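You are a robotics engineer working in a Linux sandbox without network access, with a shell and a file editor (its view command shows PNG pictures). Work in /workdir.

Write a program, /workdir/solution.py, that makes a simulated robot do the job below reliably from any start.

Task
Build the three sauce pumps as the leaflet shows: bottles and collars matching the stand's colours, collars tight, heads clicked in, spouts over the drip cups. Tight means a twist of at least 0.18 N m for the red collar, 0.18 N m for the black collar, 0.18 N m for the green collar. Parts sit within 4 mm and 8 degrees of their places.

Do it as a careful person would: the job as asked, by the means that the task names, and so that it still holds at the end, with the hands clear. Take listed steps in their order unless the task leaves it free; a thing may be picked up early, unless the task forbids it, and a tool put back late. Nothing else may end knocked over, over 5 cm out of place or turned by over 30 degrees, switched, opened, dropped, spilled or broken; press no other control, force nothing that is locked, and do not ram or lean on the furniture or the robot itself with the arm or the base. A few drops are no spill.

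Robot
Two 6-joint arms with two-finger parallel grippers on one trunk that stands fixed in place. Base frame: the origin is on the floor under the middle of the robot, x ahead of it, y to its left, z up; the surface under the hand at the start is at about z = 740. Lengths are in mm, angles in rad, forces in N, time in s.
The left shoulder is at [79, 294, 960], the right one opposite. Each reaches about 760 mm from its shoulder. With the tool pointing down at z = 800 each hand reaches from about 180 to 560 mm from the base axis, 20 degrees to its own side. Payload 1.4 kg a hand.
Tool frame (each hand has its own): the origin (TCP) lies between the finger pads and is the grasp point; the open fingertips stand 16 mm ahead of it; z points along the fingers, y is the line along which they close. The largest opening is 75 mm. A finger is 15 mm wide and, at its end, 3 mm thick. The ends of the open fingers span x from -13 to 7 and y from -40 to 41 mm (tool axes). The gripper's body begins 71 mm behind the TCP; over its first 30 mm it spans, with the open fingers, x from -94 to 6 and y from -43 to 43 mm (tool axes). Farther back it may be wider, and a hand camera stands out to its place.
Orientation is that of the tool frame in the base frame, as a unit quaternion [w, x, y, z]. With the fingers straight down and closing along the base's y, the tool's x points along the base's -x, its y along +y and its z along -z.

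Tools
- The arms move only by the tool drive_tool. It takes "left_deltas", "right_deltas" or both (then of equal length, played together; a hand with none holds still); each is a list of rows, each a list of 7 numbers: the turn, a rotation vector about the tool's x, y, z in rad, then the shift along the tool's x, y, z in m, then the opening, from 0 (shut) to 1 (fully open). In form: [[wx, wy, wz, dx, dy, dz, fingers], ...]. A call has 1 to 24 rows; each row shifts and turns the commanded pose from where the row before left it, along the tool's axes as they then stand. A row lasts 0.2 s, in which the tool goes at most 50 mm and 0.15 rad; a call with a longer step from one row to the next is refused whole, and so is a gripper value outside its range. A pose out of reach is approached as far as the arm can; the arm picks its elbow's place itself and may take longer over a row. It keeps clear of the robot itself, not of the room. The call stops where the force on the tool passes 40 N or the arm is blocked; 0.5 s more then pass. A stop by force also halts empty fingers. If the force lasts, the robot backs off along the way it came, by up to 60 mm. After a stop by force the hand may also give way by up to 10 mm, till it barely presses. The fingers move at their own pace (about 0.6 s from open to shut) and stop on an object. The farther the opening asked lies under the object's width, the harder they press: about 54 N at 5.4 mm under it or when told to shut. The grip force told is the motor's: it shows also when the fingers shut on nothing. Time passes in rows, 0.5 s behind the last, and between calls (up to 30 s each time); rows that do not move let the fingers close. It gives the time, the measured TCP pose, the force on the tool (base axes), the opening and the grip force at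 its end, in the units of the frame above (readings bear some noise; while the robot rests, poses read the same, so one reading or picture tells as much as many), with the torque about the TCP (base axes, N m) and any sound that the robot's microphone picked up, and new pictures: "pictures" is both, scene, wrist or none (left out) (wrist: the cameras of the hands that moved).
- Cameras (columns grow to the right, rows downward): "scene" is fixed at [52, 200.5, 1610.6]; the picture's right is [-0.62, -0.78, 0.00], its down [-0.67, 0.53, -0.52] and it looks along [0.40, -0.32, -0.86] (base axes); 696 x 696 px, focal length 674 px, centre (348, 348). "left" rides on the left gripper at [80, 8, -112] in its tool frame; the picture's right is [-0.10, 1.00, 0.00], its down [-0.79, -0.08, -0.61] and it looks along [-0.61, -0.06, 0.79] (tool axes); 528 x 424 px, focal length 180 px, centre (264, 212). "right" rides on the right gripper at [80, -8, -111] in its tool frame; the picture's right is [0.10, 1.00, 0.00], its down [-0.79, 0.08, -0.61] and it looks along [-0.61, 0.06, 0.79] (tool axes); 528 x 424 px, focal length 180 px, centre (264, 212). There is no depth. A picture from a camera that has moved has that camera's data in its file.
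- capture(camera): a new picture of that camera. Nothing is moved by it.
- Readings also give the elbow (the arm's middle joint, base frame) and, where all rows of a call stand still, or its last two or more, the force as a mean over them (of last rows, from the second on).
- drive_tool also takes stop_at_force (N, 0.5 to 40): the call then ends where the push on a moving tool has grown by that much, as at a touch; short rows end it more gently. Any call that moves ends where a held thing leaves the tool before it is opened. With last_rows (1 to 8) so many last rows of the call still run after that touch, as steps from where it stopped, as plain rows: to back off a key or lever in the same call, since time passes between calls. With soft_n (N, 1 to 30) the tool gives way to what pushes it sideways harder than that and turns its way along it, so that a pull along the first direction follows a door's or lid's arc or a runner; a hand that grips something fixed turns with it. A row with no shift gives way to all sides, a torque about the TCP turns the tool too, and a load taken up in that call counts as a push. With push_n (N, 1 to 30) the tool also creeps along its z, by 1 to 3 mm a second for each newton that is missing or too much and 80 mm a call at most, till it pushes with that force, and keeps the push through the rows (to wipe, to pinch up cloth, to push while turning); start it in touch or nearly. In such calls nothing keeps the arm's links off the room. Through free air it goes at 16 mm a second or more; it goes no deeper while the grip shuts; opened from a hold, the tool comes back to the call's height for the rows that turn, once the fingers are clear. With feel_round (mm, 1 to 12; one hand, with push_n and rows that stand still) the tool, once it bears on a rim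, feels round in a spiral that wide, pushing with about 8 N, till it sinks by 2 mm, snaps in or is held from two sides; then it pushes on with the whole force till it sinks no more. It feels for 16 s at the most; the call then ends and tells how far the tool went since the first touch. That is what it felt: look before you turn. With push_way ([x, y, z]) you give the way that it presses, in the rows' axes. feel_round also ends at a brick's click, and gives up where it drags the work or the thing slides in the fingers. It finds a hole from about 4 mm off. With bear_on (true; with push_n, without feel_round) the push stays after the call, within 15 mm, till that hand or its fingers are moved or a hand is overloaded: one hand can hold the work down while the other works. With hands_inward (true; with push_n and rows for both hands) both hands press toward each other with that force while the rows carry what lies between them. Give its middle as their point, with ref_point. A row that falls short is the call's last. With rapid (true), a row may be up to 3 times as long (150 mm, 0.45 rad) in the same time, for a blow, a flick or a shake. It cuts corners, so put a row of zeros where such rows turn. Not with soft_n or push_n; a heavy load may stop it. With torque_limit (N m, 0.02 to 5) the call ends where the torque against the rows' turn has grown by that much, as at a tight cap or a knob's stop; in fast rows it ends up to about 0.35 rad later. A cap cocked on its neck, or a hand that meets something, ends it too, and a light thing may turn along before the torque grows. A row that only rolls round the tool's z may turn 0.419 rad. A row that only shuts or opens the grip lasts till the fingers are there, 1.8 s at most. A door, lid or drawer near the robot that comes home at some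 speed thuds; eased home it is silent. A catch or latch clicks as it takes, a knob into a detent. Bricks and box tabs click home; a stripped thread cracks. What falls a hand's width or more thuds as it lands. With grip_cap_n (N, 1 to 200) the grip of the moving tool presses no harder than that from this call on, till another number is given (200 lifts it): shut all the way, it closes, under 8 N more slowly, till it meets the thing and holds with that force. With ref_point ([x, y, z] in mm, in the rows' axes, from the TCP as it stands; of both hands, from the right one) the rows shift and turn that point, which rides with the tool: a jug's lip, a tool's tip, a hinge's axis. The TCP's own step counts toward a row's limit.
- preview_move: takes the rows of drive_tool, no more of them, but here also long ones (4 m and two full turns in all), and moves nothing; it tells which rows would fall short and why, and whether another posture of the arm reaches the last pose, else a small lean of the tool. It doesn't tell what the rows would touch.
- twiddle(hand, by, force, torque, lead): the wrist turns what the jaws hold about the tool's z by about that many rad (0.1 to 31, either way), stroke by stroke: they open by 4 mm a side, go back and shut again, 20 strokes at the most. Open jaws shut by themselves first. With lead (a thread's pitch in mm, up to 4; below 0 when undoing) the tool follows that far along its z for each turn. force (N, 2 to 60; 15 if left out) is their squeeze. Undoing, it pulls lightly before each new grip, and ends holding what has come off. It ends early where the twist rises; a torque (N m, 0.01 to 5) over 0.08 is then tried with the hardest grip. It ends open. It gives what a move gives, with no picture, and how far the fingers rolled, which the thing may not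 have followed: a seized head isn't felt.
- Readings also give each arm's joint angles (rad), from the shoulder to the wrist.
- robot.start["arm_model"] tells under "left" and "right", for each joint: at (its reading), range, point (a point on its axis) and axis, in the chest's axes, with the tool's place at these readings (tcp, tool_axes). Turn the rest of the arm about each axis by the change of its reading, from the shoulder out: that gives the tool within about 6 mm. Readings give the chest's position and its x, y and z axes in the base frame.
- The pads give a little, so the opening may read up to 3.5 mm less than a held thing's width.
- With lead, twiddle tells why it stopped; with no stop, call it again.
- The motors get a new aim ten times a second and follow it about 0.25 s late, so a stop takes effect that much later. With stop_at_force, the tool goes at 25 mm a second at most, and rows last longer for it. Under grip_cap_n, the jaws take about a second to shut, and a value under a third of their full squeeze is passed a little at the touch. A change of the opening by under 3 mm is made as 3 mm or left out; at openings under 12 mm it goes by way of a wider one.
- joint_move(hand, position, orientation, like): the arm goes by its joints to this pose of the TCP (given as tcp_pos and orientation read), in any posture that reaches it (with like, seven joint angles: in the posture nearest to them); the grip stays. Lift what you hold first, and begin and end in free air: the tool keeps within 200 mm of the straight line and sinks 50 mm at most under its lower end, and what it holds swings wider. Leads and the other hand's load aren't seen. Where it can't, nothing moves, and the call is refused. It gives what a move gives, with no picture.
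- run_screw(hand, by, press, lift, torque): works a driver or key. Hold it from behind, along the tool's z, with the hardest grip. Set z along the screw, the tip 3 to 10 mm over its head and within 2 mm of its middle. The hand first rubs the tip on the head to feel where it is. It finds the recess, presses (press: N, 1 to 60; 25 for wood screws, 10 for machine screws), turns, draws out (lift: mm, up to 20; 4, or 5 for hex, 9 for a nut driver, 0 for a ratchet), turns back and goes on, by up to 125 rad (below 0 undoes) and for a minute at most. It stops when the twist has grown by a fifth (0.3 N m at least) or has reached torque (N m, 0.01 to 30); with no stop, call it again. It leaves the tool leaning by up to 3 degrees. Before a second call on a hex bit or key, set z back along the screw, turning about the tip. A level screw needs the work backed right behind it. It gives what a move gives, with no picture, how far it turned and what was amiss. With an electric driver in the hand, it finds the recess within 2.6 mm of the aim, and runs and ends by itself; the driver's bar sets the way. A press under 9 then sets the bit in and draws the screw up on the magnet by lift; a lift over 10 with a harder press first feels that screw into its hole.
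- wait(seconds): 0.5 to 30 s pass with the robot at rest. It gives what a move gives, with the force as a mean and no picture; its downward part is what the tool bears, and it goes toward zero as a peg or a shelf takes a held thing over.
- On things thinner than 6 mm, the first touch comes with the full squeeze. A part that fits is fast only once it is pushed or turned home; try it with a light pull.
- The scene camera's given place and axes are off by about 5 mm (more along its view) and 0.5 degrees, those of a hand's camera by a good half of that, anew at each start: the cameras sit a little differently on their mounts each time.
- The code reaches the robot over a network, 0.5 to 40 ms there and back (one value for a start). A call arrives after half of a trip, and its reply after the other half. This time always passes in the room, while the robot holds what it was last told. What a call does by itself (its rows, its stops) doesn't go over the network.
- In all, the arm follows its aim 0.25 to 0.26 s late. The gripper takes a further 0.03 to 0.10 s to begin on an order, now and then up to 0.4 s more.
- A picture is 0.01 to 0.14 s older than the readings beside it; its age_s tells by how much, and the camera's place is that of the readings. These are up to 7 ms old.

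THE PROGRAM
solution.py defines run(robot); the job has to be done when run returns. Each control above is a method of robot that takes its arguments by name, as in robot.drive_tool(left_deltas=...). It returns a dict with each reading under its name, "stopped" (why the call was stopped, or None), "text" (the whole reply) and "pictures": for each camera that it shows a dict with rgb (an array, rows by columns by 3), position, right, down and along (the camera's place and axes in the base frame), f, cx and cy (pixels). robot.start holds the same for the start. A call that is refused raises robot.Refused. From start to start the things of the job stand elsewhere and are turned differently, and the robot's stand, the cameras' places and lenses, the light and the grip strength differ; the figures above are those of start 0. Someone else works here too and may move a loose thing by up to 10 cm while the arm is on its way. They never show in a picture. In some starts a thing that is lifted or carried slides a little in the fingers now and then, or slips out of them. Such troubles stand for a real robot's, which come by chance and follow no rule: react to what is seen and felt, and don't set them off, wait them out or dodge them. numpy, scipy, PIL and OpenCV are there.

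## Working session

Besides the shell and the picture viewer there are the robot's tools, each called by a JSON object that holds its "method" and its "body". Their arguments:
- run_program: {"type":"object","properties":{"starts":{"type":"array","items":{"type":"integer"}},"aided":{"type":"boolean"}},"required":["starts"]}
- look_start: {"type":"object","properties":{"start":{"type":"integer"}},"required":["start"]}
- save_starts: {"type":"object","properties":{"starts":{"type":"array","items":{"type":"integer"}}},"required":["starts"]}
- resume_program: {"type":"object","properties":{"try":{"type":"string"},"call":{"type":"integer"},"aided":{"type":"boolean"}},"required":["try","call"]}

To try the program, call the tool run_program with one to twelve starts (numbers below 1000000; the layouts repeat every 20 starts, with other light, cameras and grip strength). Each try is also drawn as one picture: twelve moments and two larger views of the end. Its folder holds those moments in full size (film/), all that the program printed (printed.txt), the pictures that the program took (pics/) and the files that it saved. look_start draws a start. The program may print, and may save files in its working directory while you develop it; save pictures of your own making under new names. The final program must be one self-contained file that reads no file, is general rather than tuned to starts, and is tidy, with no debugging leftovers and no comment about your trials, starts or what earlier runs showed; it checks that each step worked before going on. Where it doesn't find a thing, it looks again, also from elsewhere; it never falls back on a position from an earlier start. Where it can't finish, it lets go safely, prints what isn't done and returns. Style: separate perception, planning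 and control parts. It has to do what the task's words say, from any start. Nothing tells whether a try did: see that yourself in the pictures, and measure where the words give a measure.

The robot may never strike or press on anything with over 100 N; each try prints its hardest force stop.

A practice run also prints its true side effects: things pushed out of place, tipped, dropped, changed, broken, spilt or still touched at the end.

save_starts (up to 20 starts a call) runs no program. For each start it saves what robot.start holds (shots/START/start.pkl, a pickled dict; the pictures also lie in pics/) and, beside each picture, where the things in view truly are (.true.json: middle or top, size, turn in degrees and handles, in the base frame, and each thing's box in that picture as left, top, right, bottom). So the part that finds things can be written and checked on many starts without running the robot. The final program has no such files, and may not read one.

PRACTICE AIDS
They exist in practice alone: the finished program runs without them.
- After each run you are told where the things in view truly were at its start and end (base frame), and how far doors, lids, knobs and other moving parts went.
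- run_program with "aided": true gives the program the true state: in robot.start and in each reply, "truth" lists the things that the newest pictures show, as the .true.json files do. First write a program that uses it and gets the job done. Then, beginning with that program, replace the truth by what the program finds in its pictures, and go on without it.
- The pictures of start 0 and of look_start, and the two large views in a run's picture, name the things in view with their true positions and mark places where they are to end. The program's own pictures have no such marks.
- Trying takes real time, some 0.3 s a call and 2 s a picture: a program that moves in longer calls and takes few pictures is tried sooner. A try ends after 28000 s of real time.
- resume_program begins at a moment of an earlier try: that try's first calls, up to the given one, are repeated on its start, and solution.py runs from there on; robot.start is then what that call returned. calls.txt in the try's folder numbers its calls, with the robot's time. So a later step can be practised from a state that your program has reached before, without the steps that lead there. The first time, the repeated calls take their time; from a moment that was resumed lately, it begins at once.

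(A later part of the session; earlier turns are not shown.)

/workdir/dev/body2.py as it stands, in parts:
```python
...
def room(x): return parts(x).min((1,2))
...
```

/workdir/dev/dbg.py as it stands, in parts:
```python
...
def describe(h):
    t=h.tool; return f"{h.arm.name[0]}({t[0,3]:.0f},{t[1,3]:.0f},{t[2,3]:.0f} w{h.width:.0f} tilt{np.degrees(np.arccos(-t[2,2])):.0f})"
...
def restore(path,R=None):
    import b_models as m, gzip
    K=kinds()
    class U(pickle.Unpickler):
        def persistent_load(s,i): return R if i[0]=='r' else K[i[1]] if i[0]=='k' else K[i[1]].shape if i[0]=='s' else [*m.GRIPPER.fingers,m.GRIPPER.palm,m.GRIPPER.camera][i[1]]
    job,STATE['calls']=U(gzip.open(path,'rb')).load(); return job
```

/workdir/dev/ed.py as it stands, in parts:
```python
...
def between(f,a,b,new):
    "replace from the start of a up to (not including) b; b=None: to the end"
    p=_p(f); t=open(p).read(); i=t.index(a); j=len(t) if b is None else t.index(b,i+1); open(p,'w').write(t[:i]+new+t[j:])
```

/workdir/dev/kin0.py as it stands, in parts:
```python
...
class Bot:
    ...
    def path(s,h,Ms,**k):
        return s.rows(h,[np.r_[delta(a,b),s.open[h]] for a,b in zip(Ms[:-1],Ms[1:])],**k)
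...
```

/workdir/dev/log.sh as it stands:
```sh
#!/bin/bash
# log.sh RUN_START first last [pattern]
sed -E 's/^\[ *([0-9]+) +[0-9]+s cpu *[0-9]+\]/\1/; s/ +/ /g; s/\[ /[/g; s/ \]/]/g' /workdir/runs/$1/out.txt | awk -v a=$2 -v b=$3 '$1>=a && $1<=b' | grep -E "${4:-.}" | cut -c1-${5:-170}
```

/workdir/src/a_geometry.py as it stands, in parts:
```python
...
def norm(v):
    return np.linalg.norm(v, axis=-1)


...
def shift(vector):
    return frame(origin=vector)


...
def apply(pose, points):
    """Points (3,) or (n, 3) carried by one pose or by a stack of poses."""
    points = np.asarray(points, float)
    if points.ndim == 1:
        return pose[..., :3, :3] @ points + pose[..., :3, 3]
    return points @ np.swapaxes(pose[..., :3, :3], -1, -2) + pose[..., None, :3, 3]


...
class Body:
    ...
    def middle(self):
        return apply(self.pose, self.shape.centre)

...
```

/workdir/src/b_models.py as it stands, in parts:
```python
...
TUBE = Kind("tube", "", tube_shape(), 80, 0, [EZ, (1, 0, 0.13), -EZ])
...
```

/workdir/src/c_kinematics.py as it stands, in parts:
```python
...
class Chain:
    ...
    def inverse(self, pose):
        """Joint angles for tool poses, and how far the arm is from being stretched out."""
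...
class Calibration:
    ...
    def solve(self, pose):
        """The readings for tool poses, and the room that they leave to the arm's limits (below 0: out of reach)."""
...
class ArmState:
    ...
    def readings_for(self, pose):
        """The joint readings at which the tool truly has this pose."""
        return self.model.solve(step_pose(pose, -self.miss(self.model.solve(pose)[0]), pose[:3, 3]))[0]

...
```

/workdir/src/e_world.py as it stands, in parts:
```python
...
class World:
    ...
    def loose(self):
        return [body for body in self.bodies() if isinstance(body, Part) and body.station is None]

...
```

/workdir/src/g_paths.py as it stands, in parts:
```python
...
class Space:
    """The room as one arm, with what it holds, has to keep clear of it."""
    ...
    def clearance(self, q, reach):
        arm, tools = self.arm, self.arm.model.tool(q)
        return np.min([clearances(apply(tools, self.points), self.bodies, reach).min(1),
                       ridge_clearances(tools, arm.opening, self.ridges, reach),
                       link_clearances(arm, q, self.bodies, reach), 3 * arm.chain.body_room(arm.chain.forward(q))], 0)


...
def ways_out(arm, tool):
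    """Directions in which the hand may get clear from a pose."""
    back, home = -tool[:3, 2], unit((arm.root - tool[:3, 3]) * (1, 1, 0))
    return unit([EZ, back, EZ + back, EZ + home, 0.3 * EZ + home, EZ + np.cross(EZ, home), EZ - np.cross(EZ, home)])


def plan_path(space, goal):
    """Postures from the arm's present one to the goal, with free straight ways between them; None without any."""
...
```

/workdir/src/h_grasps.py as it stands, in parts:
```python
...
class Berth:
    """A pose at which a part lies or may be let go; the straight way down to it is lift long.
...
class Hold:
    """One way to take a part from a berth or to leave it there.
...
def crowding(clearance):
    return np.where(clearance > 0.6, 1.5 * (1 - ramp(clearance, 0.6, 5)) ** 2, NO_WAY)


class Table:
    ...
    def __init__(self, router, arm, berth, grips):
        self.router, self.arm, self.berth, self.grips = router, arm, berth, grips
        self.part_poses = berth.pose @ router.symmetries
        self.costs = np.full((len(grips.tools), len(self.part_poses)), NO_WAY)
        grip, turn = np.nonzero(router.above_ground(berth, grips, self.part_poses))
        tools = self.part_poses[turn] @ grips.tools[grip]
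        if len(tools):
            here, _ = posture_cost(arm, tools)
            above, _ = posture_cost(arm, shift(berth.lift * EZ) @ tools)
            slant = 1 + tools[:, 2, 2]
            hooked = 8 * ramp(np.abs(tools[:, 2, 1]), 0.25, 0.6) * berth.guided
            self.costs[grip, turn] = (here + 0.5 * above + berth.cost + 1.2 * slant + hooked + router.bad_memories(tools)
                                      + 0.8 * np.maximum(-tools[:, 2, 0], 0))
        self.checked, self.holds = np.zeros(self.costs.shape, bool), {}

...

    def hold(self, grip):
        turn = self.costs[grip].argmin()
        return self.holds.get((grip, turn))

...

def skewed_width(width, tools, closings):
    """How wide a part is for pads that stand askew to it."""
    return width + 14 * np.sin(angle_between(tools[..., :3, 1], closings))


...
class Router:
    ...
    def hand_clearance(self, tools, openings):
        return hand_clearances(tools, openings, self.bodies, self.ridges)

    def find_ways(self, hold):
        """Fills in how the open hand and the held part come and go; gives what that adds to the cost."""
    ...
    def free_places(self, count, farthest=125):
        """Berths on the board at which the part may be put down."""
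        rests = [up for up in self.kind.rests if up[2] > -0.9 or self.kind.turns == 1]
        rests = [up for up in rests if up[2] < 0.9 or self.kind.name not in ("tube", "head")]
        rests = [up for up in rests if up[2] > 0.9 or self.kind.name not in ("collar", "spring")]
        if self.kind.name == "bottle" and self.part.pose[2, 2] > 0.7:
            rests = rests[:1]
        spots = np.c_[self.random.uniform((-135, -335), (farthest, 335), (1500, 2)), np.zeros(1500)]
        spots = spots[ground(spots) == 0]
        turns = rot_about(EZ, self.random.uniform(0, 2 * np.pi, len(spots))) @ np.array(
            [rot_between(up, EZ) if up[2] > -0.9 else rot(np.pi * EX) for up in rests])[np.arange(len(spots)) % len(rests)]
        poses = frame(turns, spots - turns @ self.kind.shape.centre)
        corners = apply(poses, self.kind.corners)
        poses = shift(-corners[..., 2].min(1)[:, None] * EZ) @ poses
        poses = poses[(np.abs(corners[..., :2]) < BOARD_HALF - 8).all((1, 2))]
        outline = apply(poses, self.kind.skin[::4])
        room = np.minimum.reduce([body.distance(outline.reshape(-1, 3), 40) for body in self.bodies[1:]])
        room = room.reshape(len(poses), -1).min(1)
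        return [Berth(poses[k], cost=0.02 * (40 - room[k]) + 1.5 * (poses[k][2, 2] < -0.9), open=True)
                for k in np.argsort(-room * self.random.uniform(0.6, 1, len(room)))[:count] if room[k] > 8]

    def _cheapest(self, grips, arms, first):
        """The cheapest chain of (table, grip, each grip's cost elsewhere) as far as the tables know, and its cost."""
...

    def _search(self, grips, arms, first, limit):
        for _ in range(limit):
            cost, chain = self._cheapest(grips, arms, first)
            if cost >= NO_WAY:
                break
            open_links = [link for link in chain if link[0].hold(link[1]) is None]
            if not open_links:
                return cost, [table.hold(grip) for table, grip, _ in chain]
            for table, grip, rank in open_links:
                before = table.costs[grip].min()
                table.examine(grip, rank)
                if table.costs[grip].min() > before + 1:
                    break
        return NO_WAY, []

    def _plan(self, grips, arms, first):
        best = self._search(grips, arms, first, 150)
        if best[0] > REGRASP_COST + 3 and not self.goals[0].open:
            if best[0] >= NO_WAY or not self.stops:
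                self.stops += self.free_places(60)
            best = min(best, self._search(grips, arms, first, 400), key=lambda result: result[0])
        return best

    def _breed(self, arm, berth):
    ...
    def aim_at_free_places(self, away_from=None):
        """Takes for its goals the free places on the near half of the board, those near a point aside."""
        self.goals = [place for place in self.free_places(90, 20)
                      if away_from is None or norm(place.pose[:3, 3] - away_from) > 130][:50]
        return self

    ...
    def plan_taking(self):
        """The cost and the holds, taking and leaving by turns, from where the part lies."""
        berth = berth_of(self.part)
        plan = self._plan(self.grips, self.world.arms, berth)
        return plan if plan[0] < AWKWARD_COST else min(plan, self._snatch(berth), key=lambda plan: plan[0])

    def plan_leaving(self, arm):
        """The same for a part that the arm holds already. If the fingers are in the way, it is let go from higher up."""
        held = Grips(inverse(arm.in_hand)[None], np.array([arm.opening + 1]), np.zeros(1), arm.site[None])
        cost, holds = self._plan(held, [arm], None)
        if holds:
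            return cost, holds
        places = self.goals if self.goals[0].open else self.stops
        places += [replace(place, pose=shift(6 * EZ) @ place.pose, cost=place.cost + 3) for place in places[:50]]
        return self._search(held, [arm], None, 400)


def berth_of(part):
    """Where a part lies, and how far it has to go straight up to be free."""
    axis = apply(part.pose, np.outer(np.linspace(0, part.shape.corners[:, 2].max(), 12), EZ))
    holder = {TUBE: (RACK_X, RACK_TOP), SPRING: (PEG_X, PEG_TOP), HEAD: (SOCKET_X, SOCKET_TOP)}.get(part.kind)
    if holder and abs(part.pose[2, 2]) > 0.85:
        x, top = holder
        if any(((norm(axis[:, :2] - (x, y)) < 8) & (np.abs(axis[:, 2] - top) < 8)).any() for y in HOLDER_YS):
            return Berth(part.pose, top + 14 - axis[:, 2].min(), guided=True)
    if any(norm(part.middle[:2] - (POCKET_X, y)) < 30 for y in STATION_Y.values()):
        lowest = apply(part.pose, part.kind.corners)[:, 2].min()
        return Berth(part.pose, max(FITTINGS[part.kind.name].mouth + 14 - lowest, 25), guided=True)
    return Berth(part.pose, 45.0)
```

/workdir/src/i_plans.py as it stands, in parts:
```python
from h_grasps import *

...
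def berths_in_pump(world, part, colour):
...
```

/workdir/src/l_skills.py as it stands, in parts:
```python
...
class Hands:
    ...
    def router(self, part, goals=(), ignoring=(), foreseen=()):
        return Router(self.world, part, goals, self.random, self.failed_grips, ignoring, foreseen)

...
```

```bash
cd /workdir; cat /tmp/d1.py; sed -n '/^@dataclass/,$p' src/b_models.py | head -150; cat dev/dbg.py | head -90
```

```text
import sys; sys.path[:0]=['/workdir/dev']
from plan import *
for run,c in (('040_start3',344),('040_start0',73)):
    J=dbg.restore(f'/workdir/runs/{run}/cp/{c}.pkl'); W=J.world; arm=[a for a in W.arms if a.held][0]; p=arm.held
    print(run,arm.name,p.kind,'\n',inverse(arm.in_hand)[:3].round(2),arm.opening,arm.site)
    R=J.hands.router(p).aim_at_free_places(); print(len(R.goals)); print(R.plan_leaving(arm)[0])
    T=list(R.tables.values()); print(len(T),sum((t.costs<NO_WAY).sum() for t in T),sum(t.checked.sum() for t in T),sum(len(t.holds) for t in T))
    H=[h for t in T for h in t.holds.values()]
    for h in H[:3]: print(dbg.describe(h),h.hand_way,h.part_way, Body(p.shape,h.part_pose).distance(hand_points(h.tool[None],h.width+12)[0],9).min())
@dataclass(frozen=True)
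class Fitting:
    """How a part goes into a pump.

    Its tip, a height in its own frame, passes the level of the mouth with so much play, and it comes to rest at the
    level of the seat. It may be let go above that by any of the drops. guides names the parts that lie under it.
    """
    tip: float
    mouth: float
    seat: float
    play: float
    drops: tuple
    guides: tuple = ()


NECK_TOP = PLATE_Z + BOTTLE_HEIGHT
TUBE_TOP = NECK_TOP - FLANGE_Z + TUBE_HEIGHT
SPRING_TOP = TUBE_TOP + 12
THREAD_PITCH, NEARLY_TIGHT_LEVEL, TIGHT_LEVEL = 3.0, 101.7, 100.0
CLICKED_LEVEL, SPOUT_HEADING = 124.9, np.pi

# In the leaflet's order.
FITTINGS = {
    "drip cup": Fitting(0, PLATE_Z + 3, PLATE_Z, 2.5, (0, 3, 7)),
    "bottle": Fitting(0, POCKET_TOP, PLATE_Z, 2.5, (0, 10)),
    "tube": Fitting(0, NECK_TOP, NECK_TOP - FLANGE_Z, 3.0, (0, 12, 24), ("bottle",)),
    "collar": Fitting(COLLAR_CEILING, TUBE_TOP, 106.0, 0.6, (1,), ("tube", "bottle")),
    "spring": Fitting(0, TUBE_TOP, SPRING_TOP - SPRING_HEIGHT, 0.6, (2, 8, 13), ("tube", "collar", "bottle")),
    "head": Fitting(0, SPRING_TOP, 127.0, 0.6, (0,), ("tube", "collar", "bottle", "spring")),
}


# Cuts through a finger from its tip back: z, its front and rear x, and its inner and outer face beyond the half opening.
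FINGER_CUTS = np.array([[17.3, 5.0, -4.0, 0.2, 3.4],
                        [-1.0, 5.0, -19.0, 0.3, 5.4],
                        [-36.0, 5.0, -52.0, 2.6, 18.5],
                        [-54.0, 5.0, -84.0, 2.6, 26.3],
                        [-76.0, 6.0, -94.0, 2.6, 27.0]])


def finger_shape(side, cuts=FINGER_CUTS):
    """One finger of the shut hand, in the tool's frame."""
    shape = Shape(BLACK)
    rings = [np.array([(front, side * outer, z), (front, side * inner, z), (rear, side * inner, z),
                       (rear, side * outer, z)]) for z, front, rear, inner, outer in cuts]
    for k, count in enumerate((8, 16, 8)):
        shape.hull(rings[k], rings[k + 1]).line(rings[k][0], rings[k + 1][0], count)
        shape.line(rings[k][2], rings[k + 1][2], count)
    return shape.line(rings[0][2], rings[0][3], 2).of(UNKNOWN).hull(rings[3], rings[4]).finish()


def palm_shape():
    shape = Shape(UNKNOWN).box((-94, -45, -92), (8, 45, -65)).box((-94, -15, -112), (-70, 15, -90))
    return shape.rod((-44, 0, -90), (-44, 0, -196), 30).finish()


def camera_shape():
    return Shape(UNKNOWN).rod((-16, 0, -122), (80, 0, -122), 11).box((70, -23, -138), (106, 23, -104)).finish()


def link_shape(length, radius):
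    return Shape(UNKNOWN).rod(on_axis(-0.8 * radius), on_axis(length + 0.8 * radius), radius).finish()


class Gripper:
    """The hand's solids, and points on their surface for clearance checks."""

    def __init__(self):
        self.fingers, self.palm, self.camera = (finger_shape(1), finger_shape(-1)), palm_shape(), camera_shape()
        fine, coarse = self.fingers[0].skin(4.5), self.fingers[0].skin(11)
        self.finger_skin = np.vstack([fine[fine[:, 2] > -14], coarse[(coarse[:, 2] <= -14) & (coarse[:, 2] > -66)]])
        self.finger_skin[:, 2] = np.minimum(self.finger_skin[:, 2], FINGERTIP)
        self.body_skin = np.vstack([self.palm.skin(20), self.camera.skin(16)])
        self.extremes = self.points(0)[np.unique((self.points(0) @ circle_points(np.zeros(3), EY, 1, 60)[0].T).argmax(0))]
        self.extremes = np.vstack([self.extremes, self.extremes * (1, -1, 1)])

    def finger_bodies(self, tool, opening):
        return [Body(shape, tool @ shift(side * opening / 2 * EY)) for shape, side in zip(self.fingers, (1, -1))]

    def bodies(self, tool, opening):
        return self.finger_bodies(tool, opening) + [Body(self.palm, tool), Body(self.camera, tool)]

    def finger_points(self, opening):
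        one = self.finger_skin + opening / 2 * EY
        return np.vstack([one, one * (1, -1, 1)])

    def points(self, opening):
        return np.vstack([self.finger_points(opening), self.body_skin])

    def distance(self, points, openings, reach, bulk):
        """The distance of points in the tool's frame; the palm and the camera count as thicker by bulk."""
        mirrored = np.c_[points[:, 0], np.abs(points[:, 1]) - openings / 2, points[:, 2]]
        body = np.minimum(self.palm.distance(points, reach + bulk), self.camera.distance(points, reach + bulk))
        return np.minimum(self.fingers[0].distance(mirrored, reach), body - bulk)


GRIPPER = Gripper()
FIXTURE = [Body(make(), np.eye(4)) for make in (board_shape, stand_shape, holders_shape, rack_shape)]
"debug helpers for runs"
import pickle,time,os,sys,json
import numpy as np, cv2
np.set_printoptions(precision=1,suppress=True,linewidth=220)
STATE=dict(out=None,calls=0,time=0,n=0)
def P(*a):
    if STATE['out'] is None: STATE['out']=open('out.txt','a')
    print(f"[{STATE['calls']:4d} {STATE['time']:5.0f}s cpu{time.process_time():4.0f}]",*[round(float(x),2) if isinstance(x,(float,np.floating)) else x for x in a],file=STATE['out'],flush=True)
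class Counting:
    def __init__(s,robot): s._r=robot; s.last=robot.start; s.truths=[(0,robot.start['truth'])] if robot.start.get('truth') else []; STATE['robot']=s
    def __getattr__(s,k):
        v=getattr(s._r,k)
        if not callable(v) or k=='Refused': return v
        def f(**kw):
            STATE['calls']+=1; r=v(**kw); STATE['time']=r.get('time',STATE['time'])
            if k=='capture' and r.get('truth'): s.truths=s.truths[-25:]+[(STATE['calls'],r['truth'])]
            if k!='capture':
                s.last=r
                with open('replies.txt','a') as o: print(STATE['calls'],k,{a:b for a,b in kw.items() if 'deltas' not in a},'|',' '.join(l for l in r['text'].split('\n') if not l.startswith(('left_','right_','chest','time'))),file=o)
            return r
        return f
def snap(view,bodies,scene,tag,centre=None,half=70,sc=4):
    from dv import draw,around
    os.makedirs('dbg',exist_ok=True); STATE['n']+=1
    box=around(view,centre,half) if centre is not None else None
    im=draw(view,bodies,scene,sc=sc if box else 1.2,box=box,gamma=.75,r=14)
    cv2.putText(im,f"{STATE['calls']} {tag}",(4,16),0,.5,(255,255,0),1,cv2.LINE_AA)
    cv2.imwrite(f"dbg/{STATE['calls']:04d}_{STATE['n']:03d}_{tag.replace(' ','_')}.jpg",im[...,::-1])
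D6=np.repeat([57.3,1],3)
def start_number():
    import re; m=re.search(r'start(\d+)',os.getcwd()); return int(m.group(1)) if m else 0
def describe(h):
    t=h.tool; return f"{h.arm.name[0]}({t[0,3]:.0f},{t[1,3]:.0f},{t[2,3]:.0f} w{h.width:.0f} tilt{np.degrees(np.arccos(-t[2,2])):.0f})"
def tell_truth(p):
    R=STATE.get('robot')
    if R is None or not R.truths: return ''
    from dv import board0
    B=board0(start_number()); T=[(c,t) for c,L in R.truths for t in L if p.kind.name.split()[-1] in t['name'] and p.kind.colour in t['name']]
    last=[x for x in T if x[0]==R.truths[-1][0] and np.linalg.norm(x[1]['centre']-B-p.middle)<25]
    c,t=min(last or T[::-1],key=lambda x:np.linalg.norm(x[1]['centre']-B-p.middle),default=(0,None))
    return '' if t is None else f"| true-est {np.array(t['centre'])-B-p.middle} tilt {t['tilt']} (est {np.degrees(np.arccos(np.clip(p.pose[2,2],-1,1))):.0f}) yaw {t.get('yaw')} age {STATE['calls']-c}"
def kinds():
    import b_models as m
    return {str(k):k for k in m.KIT}
def checkpoint(job,task):
    import b_models as m
    K=kinds()
    class Pk(pickle.Pickler):
        def persistent_id(s,o):
            if isinstance(o,m.Kind): return ('k',str(o))
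            if isinstance(o,m.Shape):
                for n,k in K.items():
                    if k.shape is o: return ('s',n)
                for n,k in enumerate([*m.GRIPPER.fingers,m.GRIPPER.palm,m.GRIPPER.camera]):
                    if k is o: return ('g',n)
            if isinstance(o,Counting): return ('r','')
    job.control.reply={k:v for k,v in job.control.reply.items() if k!='pictures'}
    os.makedirs('cp',exist_ok=True)
    import gzip
    with gzip.open(f"cp/{STATE['calls']}.pkl",'wb',compresslevel=1) as f: Pk(f).dump((job,STATE['calls']))
def restore(path,R=None):
    import b_models as m, gzip
    K=kinds()
    class U(pickle.Unpickler):
        def persistent_load(s,i): return R if i[0]=='r' else K[i[1]] if i[0]=='k' else K[i[1]].shape if i[0]=='s' else [*m.GRIPPER.fingers,m.GRIPPER.palm,m.GRIPPER.camera][i[1]]
    job,STATE['calls']=U(gzip.open(path,'rb')).load(); return job
```

```bash
cd /workdir; sed -n '1,/^class Fitting/p' src/b_models.py; python /tmp/d1.py
```

```text
from a_geometry import *

# ======================================================================================================================
# Models. All poses from here on are in the board's frame: its origin is the middle of the board's top.
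# ======================================================================================================================

GREY, BROWN, RED, GREEN, BLACK, YELLOW, WHITE, COIL, PAPER, UNKNOWN = range(10)
COLOURS = {"red": RED, "black": BLACK, "green": GREEN}

BOARD_IN_BASE_Z, TABLE_Z, BOARD_HALF = 750.0, -10.0, np.array([159.2, 359.2])
PLATE_Z, POCKET_X, POCKET_TOP, RING_X = 7.5, 55.3, 43.8, -11.0
STATION_Y = {"red": 80.0, "black": 0.0, "green": -80.0}
HOLDER_YS = (-200.0, -255.0, -310.0)
PEG_X, PEG_TOP, SOCKET_X, SOCKET_TOP, RACK_X, RACK_TOP = 35.4, 12.3, -39.6, 25.2, 125.0, 99.5

CUP_HEIGHT, CUP_RADIUS = 20.0, 22.3
BOTTLE_HALF, BOTTLE_HEIGHT, NECK_RADIUS = 27.4, 104.0, 16.2
TUBE_HEIGHT, TUBE_RADIUS, BORE_RADIUS, FLANGE_Z, FLANGE_TOP = 119.4, 10.4, 7.5, 93.0, 95.0
COLLAR_HEIGHT, COLLAR_RADIUS, COLLAR_HOLE, COLLAR_CEILING = 16.0, 20.5, 11.0, 14.0
SPRING_HEIGHT, SPRING_RADIUS = 36.0, 6.85
STEM_HEIGHT, STEM_RADIUS, HEAD_HEIGHT, KNOB_RADIUS = 27.0, 4.75, 44.5, 14.0
SPOUT_ROOT, SPOUT_BEND, SPOUT_END = np.array([[0, 0, 38.0], [66, 0, 36.4], [67, 0, 23.4]])
SPOUT_RADIUS = 4.1

LEAFLET_HALF, LEAFLET_LENGTH, LEAFLET_LEAN = 210.0, 300.0, 30 * DEG
MAX_OPENING, FINGERTIP = 75.0, 16.0


def rectangle(x0, x1, y0, y1, z):
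    return np.array([[x0, y0, z], [x1, y0, z], [x1, y1, z], [x0, y1, z]], float)


def on_axis(z):
    return np.array([0.0, 0.0, z])


def board_shape():
    (x, y), shape = BOARD_HALF, Shape(BROWN)
    shape.box((-x, -y, TABLE_Z + 2.9), (x, y, 0))
    shape.outline(rectangle(-x, x, -y, y, -1), (54, 120)).outline(rectangle(-x, x, -y, y, TABLE_Z + 2.9), (54, 120))
    return shape.finish()


def stand_shape():
    plate = rectangle(-55.2, 94.7, -124.6, 124.6, PLATE_Z)
    shape = Shape(BROWN).hull(plate * (1, 1, 0), plate - 0.1 * EZ)
    shape.of(GREY).hull(plate - 0.2 * EZ, plate).outline(plate, (22, 36))
    for colour, y in STATION_Y.items():
        outer, inner = (rectangle(POCKET_X - h, POCKET_X + h, y - h, y + h, POCKET_TOP) for h in (31.8, 30.0))
        shape.of(GREY).outline(outer, (8,)).circle((RING_X, y, PLATE_Z + 3), 22, 14)
        for k in range(4):
            top = np.vstack([outer[[k - 1, k]], inner[[k - 1, k]]])
            shape.hull(top, top * (1, 1, 0)).line(outer[k], (*outer[k, :2], PLATE_Z), 5)
        label = rectangle(-51.7, -37.7, y - 29.7, y + 29.7, PLATE_Z + 0.05)
        shape.of(COLOURS[colour]).hull(label, label - 0.2 * EZ).outline(label, (4, 12))
    return shape.finish()


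def holders_shape():
    """The pegs and sockets in which springs and heads may stand."""
    shape = Shape(BROWN)
    for y in HOLDER_YS:
        peg, socket = np.array([[PEG_X, y, 0], [SOCKET_X, y, 0]])
        shape.of(BROWN).rod(peg, peg + PEG_TOP * EZ, 4.3, count=2).circle(peg + PEG_TOP * EZ, 4.3, 6)
        top = socket + SOCKET_TOP * EZ
        shape.rod(socket, top, 9.2, count=4).circle(top, 9.2, 10).circle(socket, 9.2, 8)
        shape.of(BLACK).rod(top - EZ, top + 0.05 * EZ, 5).circle(top, 5, 10)
    return shape.finish()


def rack_shape():
    shape, y = Shape(BROWN), HOLDER_YS[1]
    outer = rectangle(RACK_X - 19.8, RACK_X + 19.8, y - 84.3, y + 84.3, RACK_TOP)
    inner = rectangle(RACK_X - 19.8, RACK_X + 19.8, y - 80.3, y + 80.3, RACK_TOP - 3)
    shape.hull(outer, outer - 3 * EZ).outline(outer, (7, 22)).outline(inner, (7, 22))
    for side in (slice(0, 2), slice(2, 4)):
        top = np.vstack([outer[side], inner[side]])
        shape.hull(top, top * (1, 1, 0))
        for corner in top:
            shape.line(corner, corner * (1, 1, 0), 12)
    for y in HOLDER_YS:
        hole = np.array([RACK_X - 0.5, y, RACK_TOP])
        shape.of(GREY).rod(hole - EZ, hole + 0.05 * EZ, 10.9).circle(hole, 10.9, 12)
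    return shape.finish()


def leaflet_face(u, v):
    """Points of the leaflet's face in its own frame; u runs from -1 to 1 to the right, v from 0 to 1 upward."""
    u, v = np.broadcast_arrays(np.asarray(u, float), np.asarray(v, float))
    length = v * LEAFLET_LENGTH
    return np.stack([length * np.sin(LEAFLET_LEAN), -u * LEAFLET_HALF, length * np.cos(LEAFLET_LEAN) + 5], -1)


def leaflet_shape():
    face = leaflet_face([-1, 1, 1, -1], [0, 0, 1, 1])
    return Shape(PAPER).hull(face, face + EX).outline(face, (60, 44)).finish()


def with_bore(shape, height, radius, count, material=BLACK):
    return shape.circle(on_axis(height), radius, count).of(material).rod(on_axis(height - 1), on_axis(height + 0.05),
                                                                          radius).finish()


def cup_shape():
    shape = Shape(YELLOW).rod(on_axis(0), on_axis(CUP_HEIGHT), 17.6, CUP_RADIUS, 5)
    return shape.circle(on_axis(CUP_HEIGHT), CUP_RADIUS, 36).circle(on_axis(0), 17.6, 28).finish()


def bottle_shape(material):
    def section(z):
        return [(a * (BOTTLE_HALF - 2.4 * k), b * (BOTTLE_HALF - 2.4 * (1 - k)), z)
                for a, b, k in itertools.product((1, -1), (1, -1), (0, 1))]

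    shape, flat = Shape(material), BOTTLE_HALF - 4
    shape.hull(section(0), section(80), circle_points(on_axis(87), EZ, NECK_RADIUS, 8)[0])
    for a, b in itertools.product((flat, -flat), repeat=2):
        shape.rod((a, b, 4), (a, b, 77), 4, count=12, solid=False)
    for z, side in itertools.product((0, 80), (BOTTLE_HALF, -BOTTLE_HALF)):
        shape.line((-flat, side, z), (flat, side, z), 8).line((side, -flat, z), (side, flat, z), 8)
    shape.rod(on_axis(87), on_axis(BOTTLE_HEIGHT), NECK_RADIUS, count=5).circle(on_axis(BOTTLE_HEIGHT), NECK_RADIUS, 24)
    return with_bore(shape, BOTTLE_HEIGHT, 10.75, 20)


def tube_shape():
    shape = Shape(WHITE).rod(on_axis(0), on_axis(58), 4, count=14).circle(on_axis(0), 3.7, 8)
    shape.rod(on_axis(58), on_axis(67), 4, TUBE_RADIUS, 3).rod(on_axis(67), on_axis(FLANGE_Z), TUBE_RADIUS, count=8)
    shape.rod(on_axis(FLANGE_Z), on_axis(FLANGE_TOP), 16.1)
    shape.circle(on_axis(FLANGE_Z), 16.1, 20).circle(on_axis(FLANGE_TOP), 16.1, 20)
    shape.rod(on_axis(FLANGE_TOP), on_axis(TUBE_HEIGHT), TUBE_RADIUS, count=7)
    return with_bore(shape.circle(on_axis(TUBE_HEIGHT), TUBE_RADIUS, 28), TUBE_HEIGHT, BORE_RADIUS, 24, GREY)


def collar_shape(material):
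    shape = Shape(material).rod(on_axis(0), on_axis(COLLAR_HEIGHT), COLLAR_RADIUS, count=4)
    shape.circle(on_axis(15.3), 20.2, 36).circle(on_axis(0.7), 20.2, 28)
    shape.circle(on_axis(0), 17.5, 20).circle(on_axis(COLLAR_HEIGHT), COLLAR_HOLE, 28)
    return shape.hollow([(COLLAR_HOLE, COLLAR_HEIGHT), (19.5, COLLAR_HEIGHT), (20.2, 15.3), (20.2, 0.7), (19.5, 0),
                         (17.5, 0), (COLLAR_HOLE, COLLAR_CEILING)]).finish()


def spring_shape():
    shape = Shape(COIL).rod(on_axis(0), on_axis(SPRING_HEIGHT), SPRING_RADIUS, count=10)
    return shape.circle(on_axis(0.4), SPRING_RADIUS, 12).circle(on_axis(SPRING_HEIGHT - 0.4), SPRING_RADIUS, 12).finish()


def head_shape():
    shape = Shape(WHITE).rod(on_axis(0), on_axis(STEM_HEIGHT), STEM_RADIUS, count=8).circle(on_axis(0.2), 4.3, 8)
    shape.rod(on_axis(STEM_HEIGHT), on_axis(HEAD_HEIGHT), KNOB_RADIUS, count=5)
    shape.circle(on_axis(STEM_HEIGHT), 13.4, 24).circle(on_axis(HEAD_HEIGHT), 13, 24)
    out, down = SPOUT_BEND - SPOUT_ROOT, SPOUT_END - SPOUT_BEND
    shape.rod(SPOUT_ROOT, SPOUT_BEND + 2 * EX, SPOUT_RADIUS).rod(SPOUT_BEND, SPOUT_END, SPOUT_RADIUS)
    shape.rod(SPOUT_ROOT + 0.25 * out, SPOUT_ROOT + 0.93 * out, SPOUT_RADIUS, count=14, solid=False)
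    shape.rod(SPOUT_BEND + 0.3 * down, SPOUT_END, SPOUT_RADIUS, count=3, solid=False)
    return shape.circle(SPOUT_END, SPOUT_RADIUS, 8, down).finish()


class Kind:
    """A kind of part. anchor is the middle of its thickest place and turns its symmetry about z (0: round).

    rests lists the directions of its own frame that point up when it lies still on a level top.
    """

    def __init__(self, name, colour, shape, anchor, turns, rests):
        self.name, self.colour, self.shape, self.anchor, self.turns = name, colour, shape, on_axis(anchor), turns
        self.rests, self.material = unit(rests), shape.solids[0].material
        self.stands = name in ("drip cup", "bottle", "collar")
        self.thickness = max(-solid.distance(self.anchor[None])[0] for solid in shape.solids)
        self.skin = shape.skin(float(np.clip(self.thickness / 2, 4, 9)))
        self.corners = shape.corners[ConvexHull(shape.corners).vertices]
        step, random = float(np.clip(self.thickness / 3, 2.5, 8)), np.random.default_rng(0)
        grid = np.mgrid[tuple(slice(a - 12, b + 12, step) for a, b in zip(shape.corners.min(0), shape.corners.max(0)))]
        grid = random.permutation(grid.reshape(3, -1).T)
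        depth = shape.distance(grid, 12)
        kept = random.random(len(grid)) < np.where(depth < -4, 0.3, 1)
        self.core, self.halo = grid[(depth < -1) & kept][:140], grid[(depth > 3) & (depth < 8)][:100]

    def __str__(self):
        return f"{self.colour} {self.name}".strip()

    def nearest_rest(self, poses):
        """For each pose: the one of rests that is nearest to pointing up, as a direction in the outer frame."""
        azimuth = heading(poses[..., 2, :3])
        if self.turns:
            azimuth = azimuth - wrap(azimuth, 2 * np.pi / self.turns)
        ups = self.rests @ np.swapaxes(poses[..., :3, :3] @ rot_about(EZ, azimuth), -1, -2)
        return np.take_along_axis(ups, ups[..., 2:].argmax(-2)[..., None], -2)[..., 0, :]

    def hover(self, poses):
        """How far above the ground the part's lowest point is."""
        corners = apply(poses, self.corners)
        return (corners[..., 2] - ground(corners)).min(-1)


def ground(points):
    x, y = points[..., 0], points[..., 1]
    on_board = (np.abs(x) < BOARD_HALF[0]) & (np.abs(y) < BOARD_HALF[1])
    return np.where((x > -55.2) & (x < 94.7) & (np.abs(y) < 124.6), PLATE_Z, np.where(on_board, 0, TABLE_Z))


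CUP = Kind("drip cup", "", cup_shape(), CUP_HEIGHT / 2, 0, [EZ, -EZ])
BOTTLES = {colour: Kind("bottle", colour, bottle_shape(material), 44, 4, [EZ, EX])
           for colour, material in COLOURS.items()}
TUBE = Kind("tube", "", tube_shape(), 80, 0, [EZ, (1, 0, 0.13), -EZ])
COLLARS = {colour: Kind("collar", colour, collar_shape(material), COLLAR_HEIGHT / 2, 0, [EZ, EX, -EZ])
           for colour, material in COLOURS.items()}
SPRING = Kind("spring", "", spring_shape(), SPRING_HEIGHT / 2, 0, [EZ, EX, -EZ])
HEAD = Kind("head", "", head_shape(), (STEM_HEIGHT + HEAD_HEIGHT) / 2, 1, [EZ, (-0.15, 1, 0), (-0.15, -1, 0), -EZ])


KIT = [BOTTLES["green"], BOTTLES["red"], BOTTLES["black"], *COLLARS.values()] + 3 * [CUP, TUBE, HEAD, SPRING]


class Part(Body):
    """station names the pump that the part has been put into, and fast tells that it is screwed or clicked home."""

    def __init__(self, kind, pose):
        super().__init__(kind.shape, pose)
        self.kind, self.skin = kind, kind.skin
        self.station, self.fast = None, False


@dataclass(frozen=True)
class Fitting:
040_start3 left red collar 
 [[-1.   0.   0.1 -1.8]
 [ 0.   1.   0.  -0.1]
 [-0.1  0.  -1.  20. ]] 40.5 [0. 0. 9.]
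50
1000.0
100 1809 950 502
l(-50,272,20 w42 tilt6) [-3.5  1.8 39.8] [ 0.  0. 25.] 6.537849391254724
l(-50,272,20 w42 tilt6) [-3.8  1.  39.8] [ 0.  0. 25.] 6.537849391254724
l(-50,271,20 w42 tilt6) [-3.8 -0.6 39.8] [ 0.  0. 25.] 6.537849391254667
040_start0 right spring 
 [[  0.5  -0.    0.8 -10.3]
 [  0.    1.   -0.    0.1]
 [ -0.8   0.    0.5  24.9]] 13.0 [-0.  0. 32.]
50
1000.0
100 0 0 0
```

```bash
cd /workdir; dev/e <<'E'
between('h_grasps','    def hold(self, grip):','\n\ndef skewed_width','''    def screen(self, grip, turn, rank):
        """Brings the room about the hand into the cost of a grip and of its rivals; rank is each one's cost elsewhere."""
        if not self.screened[grip, turn]:
            total = np.where(self.screened, np.inf, self.costs + rank[:, None])
            total[grip, turn] = -1
            batch = np.argsort(total, axis=None)[:150]
            grips, turns = np.unravel_index(batch[total.ravel()[batch] < NO_WAY], total.shape)
            tools = self.part_poses[turns] @ self.grips.tools[grips]
            self.costs[grips, turns] += crowding(self.router.hand_clearance(tools, self.grips.widths[grips] + 5))
            self.screened[grips, turns] = True

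    def hold(self, grip, turn):
        """Works out the ways to and from a grip, and brings them into its cost."""
        if (grip, turn) not in self.holds:
            pose = self.part_poses[turn]
            tool = pose @ self.grips.tools[grip]
            hold = Hold(self.arm, self.berth, tool, pose, self.grips.widths[grip], apply(pose, self.grips.sites[grip]),
                        tool[:3, 1])
            self.costs[grip, turn] += self.router.find_ways(hold)
            self.holds[grip, turn] = hold
        return self.holds[grip, turn]
''')
sub('h_grasps','self.checked, self.holds = np.zeros','self.screened, self.holds = np.zeros')
between('h_grasps','    def _search(','    def _plan(','''    def _search(self, grips, arms, first, limit):
        """Looks into the most promising chains one by one, till none promises to be much cheaper than the best."""
        best, best_holds = NO_WAY, []
        for count in range(limit):
            cost, chain = self._cheapest(grips, arms, first)
            if cost >= min(best - 0.05 - 0.01 * count, NO_WAY - 1):
                break
            links = [(table, grip, table.costs[grip].argmin(), rank) for table, grip, rank in chain]
            elsewhere = cost - sum(table.costs[grip, turn] for table, grip, turn, _ in links)

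            def total():
                return elsewhere + sum(table.costs[grip, turn] for table, grip, turn, _ in links)

            for table, grip, turn, rank in links:
                if total() < cost + 1:
                    table.screen(grip, turn, rank)
            if total() < cost + 1:
                holds = [table.hold(grip, turn) for table, grip, turn, _ in links if total() < best]
                if total() < best:
                    best, best_holds = total(), holds
        return best, best_holds

''')
between('h_grasps','        rests = [up for up in self.kind.rests if up[2] > -0.9','        spots = np.c_','''        rests = [up for up in self.kind.rests if up[2] > -0.9 or self.kind.turns == 1]
        rests = [up for up in rests if up[2] < 0.9 or self.kind.name not in ("tube", "head")]
        if self.kind.name == "collar" or self.kind.name == "bottle" and self.part.pose[2, 2] > 0.7:
            rests = rests[:1]
''')
sub('h_grasps','''        return [Berth(poses[k], cost=0.02 * (40 - room[k]) + 1.5 * (poses[k][2, 2] < -0.9), open=True)
''','''        unsteady = 1.5 * (poses[:, 2, 2] < -0.9) + 2.5 * (poses[:, 2, 2] < 0.9) * (self.kind is SPRING)
        return [Berth(poses[k], cost=0.02 * (40 - room[k]) + unsteady[k], open=True)
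''')
between('h_grasps','        cost, holds = self._plan(held, [arm], None)','\n\ndef berth_of','''        plan = self._plan(held, [arm], None)
        places = self.goals if self.goals[0].open else self.stops
        for rise in (6, 14, 30):
            if not plan[1]:
                places += [replace(place, pose=shift(rise * EZ) @ place.pose, cost=place.cost + rise / 2)
                           for place in self.free_places(40)]
                plan = self._search(held, [arm], None, 200)
        return plan
''')
E
cat > /tmp/d1.py <<'E'
import sys,time; sys.path[:0]=['/workdir/dev']
from plan import *
for run,c in (('040_start3',344),('040_start0',73)):
    J=dbg.restore(f'/workdir/runs/{run}/cp/{c}.pkl'); W=J.world; arm=[a for a in W.arms if a.held][0]; p=arm.held
    t=time.time(); R=J.hands.router(p).aim_at_free_places(); c,H=R.plan_leaving(arm); print(c,[dbg.describe(h) for h in H],time.time()-t)
    if p.kind is SPRING:
        print(H[0].part_pose.round(2))
E
python /tmp/d1.py; cat dev/plan.py; dev/log.sh 040_start3 1 350 'PLAN|SETBACK|TASK|EARLY|SEARCH|SURVEY' 200 | tail -40
```

```text
0.2723010929933662 ['l(-65,263,20 w42 tilt6)'] 0.6338918209075928
4.623666119735413 ['r(-108,86,17 w14 tilt33)'] 0.22313570976257324
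[[   0.    -1.     0.2 -113.7]
 [   0.     0.2    1.    61.5]
 [  -1.    -0.     0.     6.7]
 [   0.     0.     0.     1. ]]
import sys,os; os.environ['OMP_NUM_THREADS']='1'; sys.path[:0]=['/workdir/src','/workdir/dev']
from m_job import *
import dbg,pickle,time
dbg.STATE['out']=open('/dev/null','w')
KINDS={str(k):k for k in KIT}
def known(s):
    from cache import world
    V=world(s); W=World(V.base_pose); W.arms=V.arms; L=pickle.load(open(f'/workdir/cache/p{s}.pkl','rb')); [setattr(b.shape,"screens",[]) for b in L[-1][1]]; W.obstacles=[Body(b.shape.finish(),b.pose) for b in L[-1][1]]
    W.parts=[Part(KINDS[n],p) for n,p in L[:-1]]
    for a in W.arms: a.q=HOME.copy()
    return W
def run(s):
    W=known(s); out=[]; rng=np.random.default_rng(0)
    foreseen = [Part(kind, upright((POCKET_X, y, FITTINGS[kind.name].seat))) for y in STATION_Y.values() for kind in (BOTTLES["red"], TUBE)]
    for p in sorted(W.loose(),key=lambda p:p.middle[0]):
        if p.kind.name not in ("drip cup", "bottle") and abs(p.middle[1]) < 220 and p.middle[0] > 0:
            t=time.time(); c=Router(W,p,(),rng,foreseen=foreseen).cost_of_taking()
            if c>5:
                c2,H=Router(W,p,(),rng).aim_at_free_places().plan_taking()
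                out.append(f"{s:2d} EARLY {str(p.kind):13s} at {p.middle.round()} up {p.pose[2,2]:.1f} cost {c:.1f} -> {c2:.1f} t {time.time()-t:.1f} "+' '.join(map(dbg.describe,H)))
                if H: p.pose=H[-1].part_pose
    for name in FITTINGS:
        todo=[p for p in W.parts if p.kind.name==name]
        for c in ('red','black','green'):
            ps=[p for p in todo if p.kind.colour in('',c)]
            if not ps or not all(W.stack(name,c)): continue
            p=min(ps,key=lambda p:p.middle[0]-3*p.middle[2]); todo.remove(p); t=time.time()
            G=berths_in_pump(W,p,c); cost,H=Router(W,p,G,rng).plan_taking(); t=time.time()-t
            if cost>(8 if len(sys.argv)!=2 else -1) or t>15: out.append(f"{s:2d} {str(p.kind):13s} at {p.middle.round()} up {p.pose[2,2]:.1f} cost {cost:.1f} t {t:.1f} "+' '.join(map(dbg.describe,H)))
            p.station=c; p.fast=name in('collar','head'); p.pose=G[0].pose; p.pose=seat_of(W,p,c)
            if p.fast:
                st=plan_stroke(W,p,apply(p.pose,on_axis(9 if name=='collar' else 36.7)),41 if name=='collar' else 28,-4*np.pi if name=='collar' else 0.05)
                if st is None or name=='collar' and abs(st.angle)<1: out.append(f"{s:2d} stroke {name} {c} {st and np.degrees(st.angle)}")
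    return '\n'.join(out)
if __name__=='__main__':
    for k in KINDS.values(): grips_of(k)
    from multiprocessing import Pool
    with Pool(2) as P:
        for o in P.imap(run,[int(a) for a in sys.argv[1:]] or range(20)): o and print(o,flush=True)
247 TASK tube black place
247 PLAN take tube [159.79 -308.35 9.68] 3.7 r(123,-264,27 w21 tilt53) r(46,2,138 w21 tilt60)
259 PLAN leave tube [140.23 -310.24 45.36] 1.29 r(45,-0,137 w21 tilt60)
259 SETBACK no free way None
261 TASK tube black place
261 PLAN leave tube [100.02 -309.86 94.41] 1.29 r(45,-0,137 w20 tilt60)
262 SETBACK the tube has left the hand [112.26 -256.02 197.31]
278 SEARCHED [112.26 -256.02 197.31] missing
278 TASK tube green place
278 PLAN take tube [47.3 -251.47 12.] 7.65 r(68,-211,27 w21 tilt37) r(-100,213,26 w21 tilt36) l(-96,219,21 w21 tilt13) l(53,-78,130 w21 tilt70)
290 PLAN leave tube [45.64 -252.68 55.6] 6.48 r(-100,213,27 w21 tilt37) l(-96,219,21 w21 tilt13) l(53,-78,130 w21 tilt70)
302 PLAN take tube [-97.24 167.4 11.92] 1.8 l(-103,218,22 w21 tilt13) l(53,-78,130 w21 tilt70)
315 PLAN leave tube [-99.19 167.77 54.38] 1.55 l(53,-78,130 w20 tilt71)
331 TASK tube black place
331 PLAN take red collar [-173.71 214.94 4.31] 11.04 l(-179,215,16 w41 tilt25)
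344 PLAN leave red collar [-172.6 214.32 47.] 1000.0
344 SETBACK no way for the red collar None
344 TASK tube black place
344 PLAN leave red collar [-172.6 214.32 47.] 1000.0
344 SETBACK no way for the red collar None
344 TASK tube black place
344 PLAN leave red collar [-172.6 214.32 47.] 1000.0
344 SETBACK no way for the red collar None
344 TASK tube black place
344 PLAN leave red collar [-172.6 214.32 47.] 1000.0
344 SETBACK no way for the red collar None
344 TASK tube black place
344 PLAN leave red collar [-172.6 214.32 47.] 1000.0
344 SETBACK no way for the red collar None
344 TASK collar green place
344 PLAN leave red collar [-172.6 214.32 47.] 1000.0
344 SETBACK no way for the red collar None
344 TASK collar green place
344 PLAN leave red collar [-172.6 214.32 47.] 1000.0
344 SETBACK no way for the red collar None
344 TASK collar red place
344 PLAN leave red collar [-172.6 214.32 47.] 1000.0
344 SETBACK no way for the red collar None
344 TASK collar red place
344 PLAN leave red collar [-172.6 214.32 47.] 7.02 l(-36,223,20 w42 tilt6) l(-41,228,19 w41 tilt40) l(49,82,126 w41 tilt40)
```

```bash
cd /workdir; cat > /tmp/d2.py <<'E'
import sys,time; sys.path[:0]=['/workdir/dev']
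from plan import *
np.set_printoptions(precision=1,suppress=True,linewidth=200)
J=dbg.restore('/workdir/runs/040_start3/cp/247.pkl'); W=J.world
p=min((p for p in W.loose() if p.kind is TUBE),key=lambda p:norm(p.middle-(160,-308,10)))
print(p.pose.round(2)); print([(str(q.kind),q.middle.round()) for q in W.loose() if q.middle[1]<-100])
R=J.hands.router(p,berths_in_pump(W,p,'black')); c,H=R.plan_taking(); h=H[0]; arm=h.arm; print(c,[dbg.describe(x) for x in H],h.hand_way,h.part_way); print(h.tool.round(2))
arm.q=arm.readings_for(shift(h.part_way)@h.tool); arm.held=p; arm.in_hand=inverse(h.tool)@h.part_pose; arm.opening=h.width
S=Space(W,arm); t=time.time(); print(S.clearance(arm.q[None],25),time.time()-t)
goal=arm.readings_for(shift(H[1].part_way)@H[1].tool); print(S.clearance(goal[None],25))
for w in ways_out(arm,arm.tool):
    q,room=arm.model.solve(shift(np.arange(0,140,10)[:,None]*w)@arm.tool); print(w,S.clearance(q,25),room.min().round(2))
t=time.time(); print(plan_path(S,goal),time.time()-t)
q=arm.q+np.random.normal(0,.03,(300,6)); t=time.time(); S.clearance(q,25); print(time.time()-t)
E
python /tmp/d2.py; sed -n '/^class ArmState/,$p' src/c_kinematics.py
```

```text
[[  -0.8   -0.2   -0.5  190.5]
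 [  -0.4   -0.4    0.8 -358.2]
 [  -0.4    0.9    0.2   -2.3]
 [   0.     0.     0.     1. ]]
[('head', array([ -73., -201.,   10.])), ('head', array([-143., -105.,    7.])), ('head', array([ -38., -393.,    0.])), ('tube', array([ 187., -101.,    2.])), ('tube', array([ 160., -308.,   10.])), ('spring', array([-125., -368.,    8.])), ('spring', array([ 177., -246.,    8.]))]
3.69606396035825 ['r(123,-264,27 w21 tilt53)', 'r(46,2,138 w21 tilt60)'] [-31.9  -1.5  24.1] [-20.1  -0.9  40.3]
[[   0.1   -0.6    0.8  123.1]
 [  -1.    -0.2    0.  -263.6]
 [   0.1   -0.8   -0.6   27.2]
 [   0.     0.     0.     1. ]]
[1.9] 0.0019774436950683594
[12.1]
[0. 0. 1.] [ 1.9 -2.5 -3.  -1.5 -1.5 -1.7  1.2 11.  14.5 25.  25.  25.  25.  25. ] 0.34
[-0.8 -0.   0.6] [ 1.9 -1.2 -1.7 -1.9 -1.8 -1.5 -1.1  1.1  6.5 11.9 17.3 21.7 25.  25. ] 0.34
[-0.4 -0.   0.9] [ 1.9  1.4 -1.2 -1.7 -1.8 -2.  -1.9  2.4  6.8 10.5 20.1 25.  25.  25. ] 0.34
[-0.7  0.   0.7] [ 1.9 -0.3 -1.7 -1.8 -1.9 -1.9 -2.  -0.6  0.4  4.6  8.7 15.3 17.  25. ] 0.34
[-1.   0.   0.3] [ 1.9 -0.7 -1.8 -1.9 -2.  -1.6  0.4  7.2 14.1 17.7 25.  25.  25.  25. ] 0.34
[-0.  -0.7  0.7] [ 1.9 -1.  -3.3 -2.3 -2.  -2.  -1.7 -1.9 -1.3  3.4  7.4 12.2 23.  25. ] 0.22
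[0.  0.7 0.7] [ 1.9 -1.  -3.3 -2.3 -1.5 -1.5 -1.4 -1.8 -1.3  4.8 11.9 17.4 22.7 25. ] 0.34
None 0.3882136344909668
0.18793821334838867
class ArmState:
    """What is known of one arm: its readings, its calibration, its camera's mount and what it holds."""

    def __init__(self, name, base_pose):
        self.name, self.side = name, 1 if name == "left" else -1
        self.chain = Chain(self.side)
        self.model = Calibration(self.chain, base_pose)
        self.q, self.opening = np.zeros(6), MAX_OPENING
        self.mount = np.eye(4)
        self.held, self.site, self.in_hand, self.held_width = None, np.zeros(3), np.eye(4), 0.0
        self.seen_at, self.seen_miss = np.zeros(6), np.zeros(6)

    def miss(self, q):
        """What the calibration missed at the last located picture; that holds for readings near it."""
        return self.seen_miss * np.exp(-0.5 * (norm(q - self.seen_at) / 0.6) ** 2)

    @property
    def tool(self):
        modelled = self.model.tool(self.q)
        return step_pose(modelled, self.miss(self.q), modelled[:3, 3])

    @property
    def root(self):
        return self.model.links(np.zeros(6))[0] - SHOULDER_SET * EX

    def readings_for(self, pose):
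        """The joint readings at which the tool truly has this pose."""
        return self.model.solve(step_pose(pose, -self.miss(self.model.solve(pose)[0]), pose[:3, 3]))[0]

    def saw_tool_at(self, pose, information=None):
        if information is not None:
            self.model.learn(self.q, pose, information)
        self.seen_at, self.seen_miss = self.q, pose_step(self.model.tool(self.q), pose)
        if self.held:
            self.held.pose = pose @ self.in_hand

    def link_bodies(self):
        joints = self.model.links(self.q)
        return [Body(shape, frame(axes_from(b - a, across(b - a)), a))
                for shape, a, b in zip(LINK_SHAPES, joints, joints[1:])]

    def bodies(self):
        return GRIPPER.bodies(self.tool, self.opening) + self.link_bodies()
```

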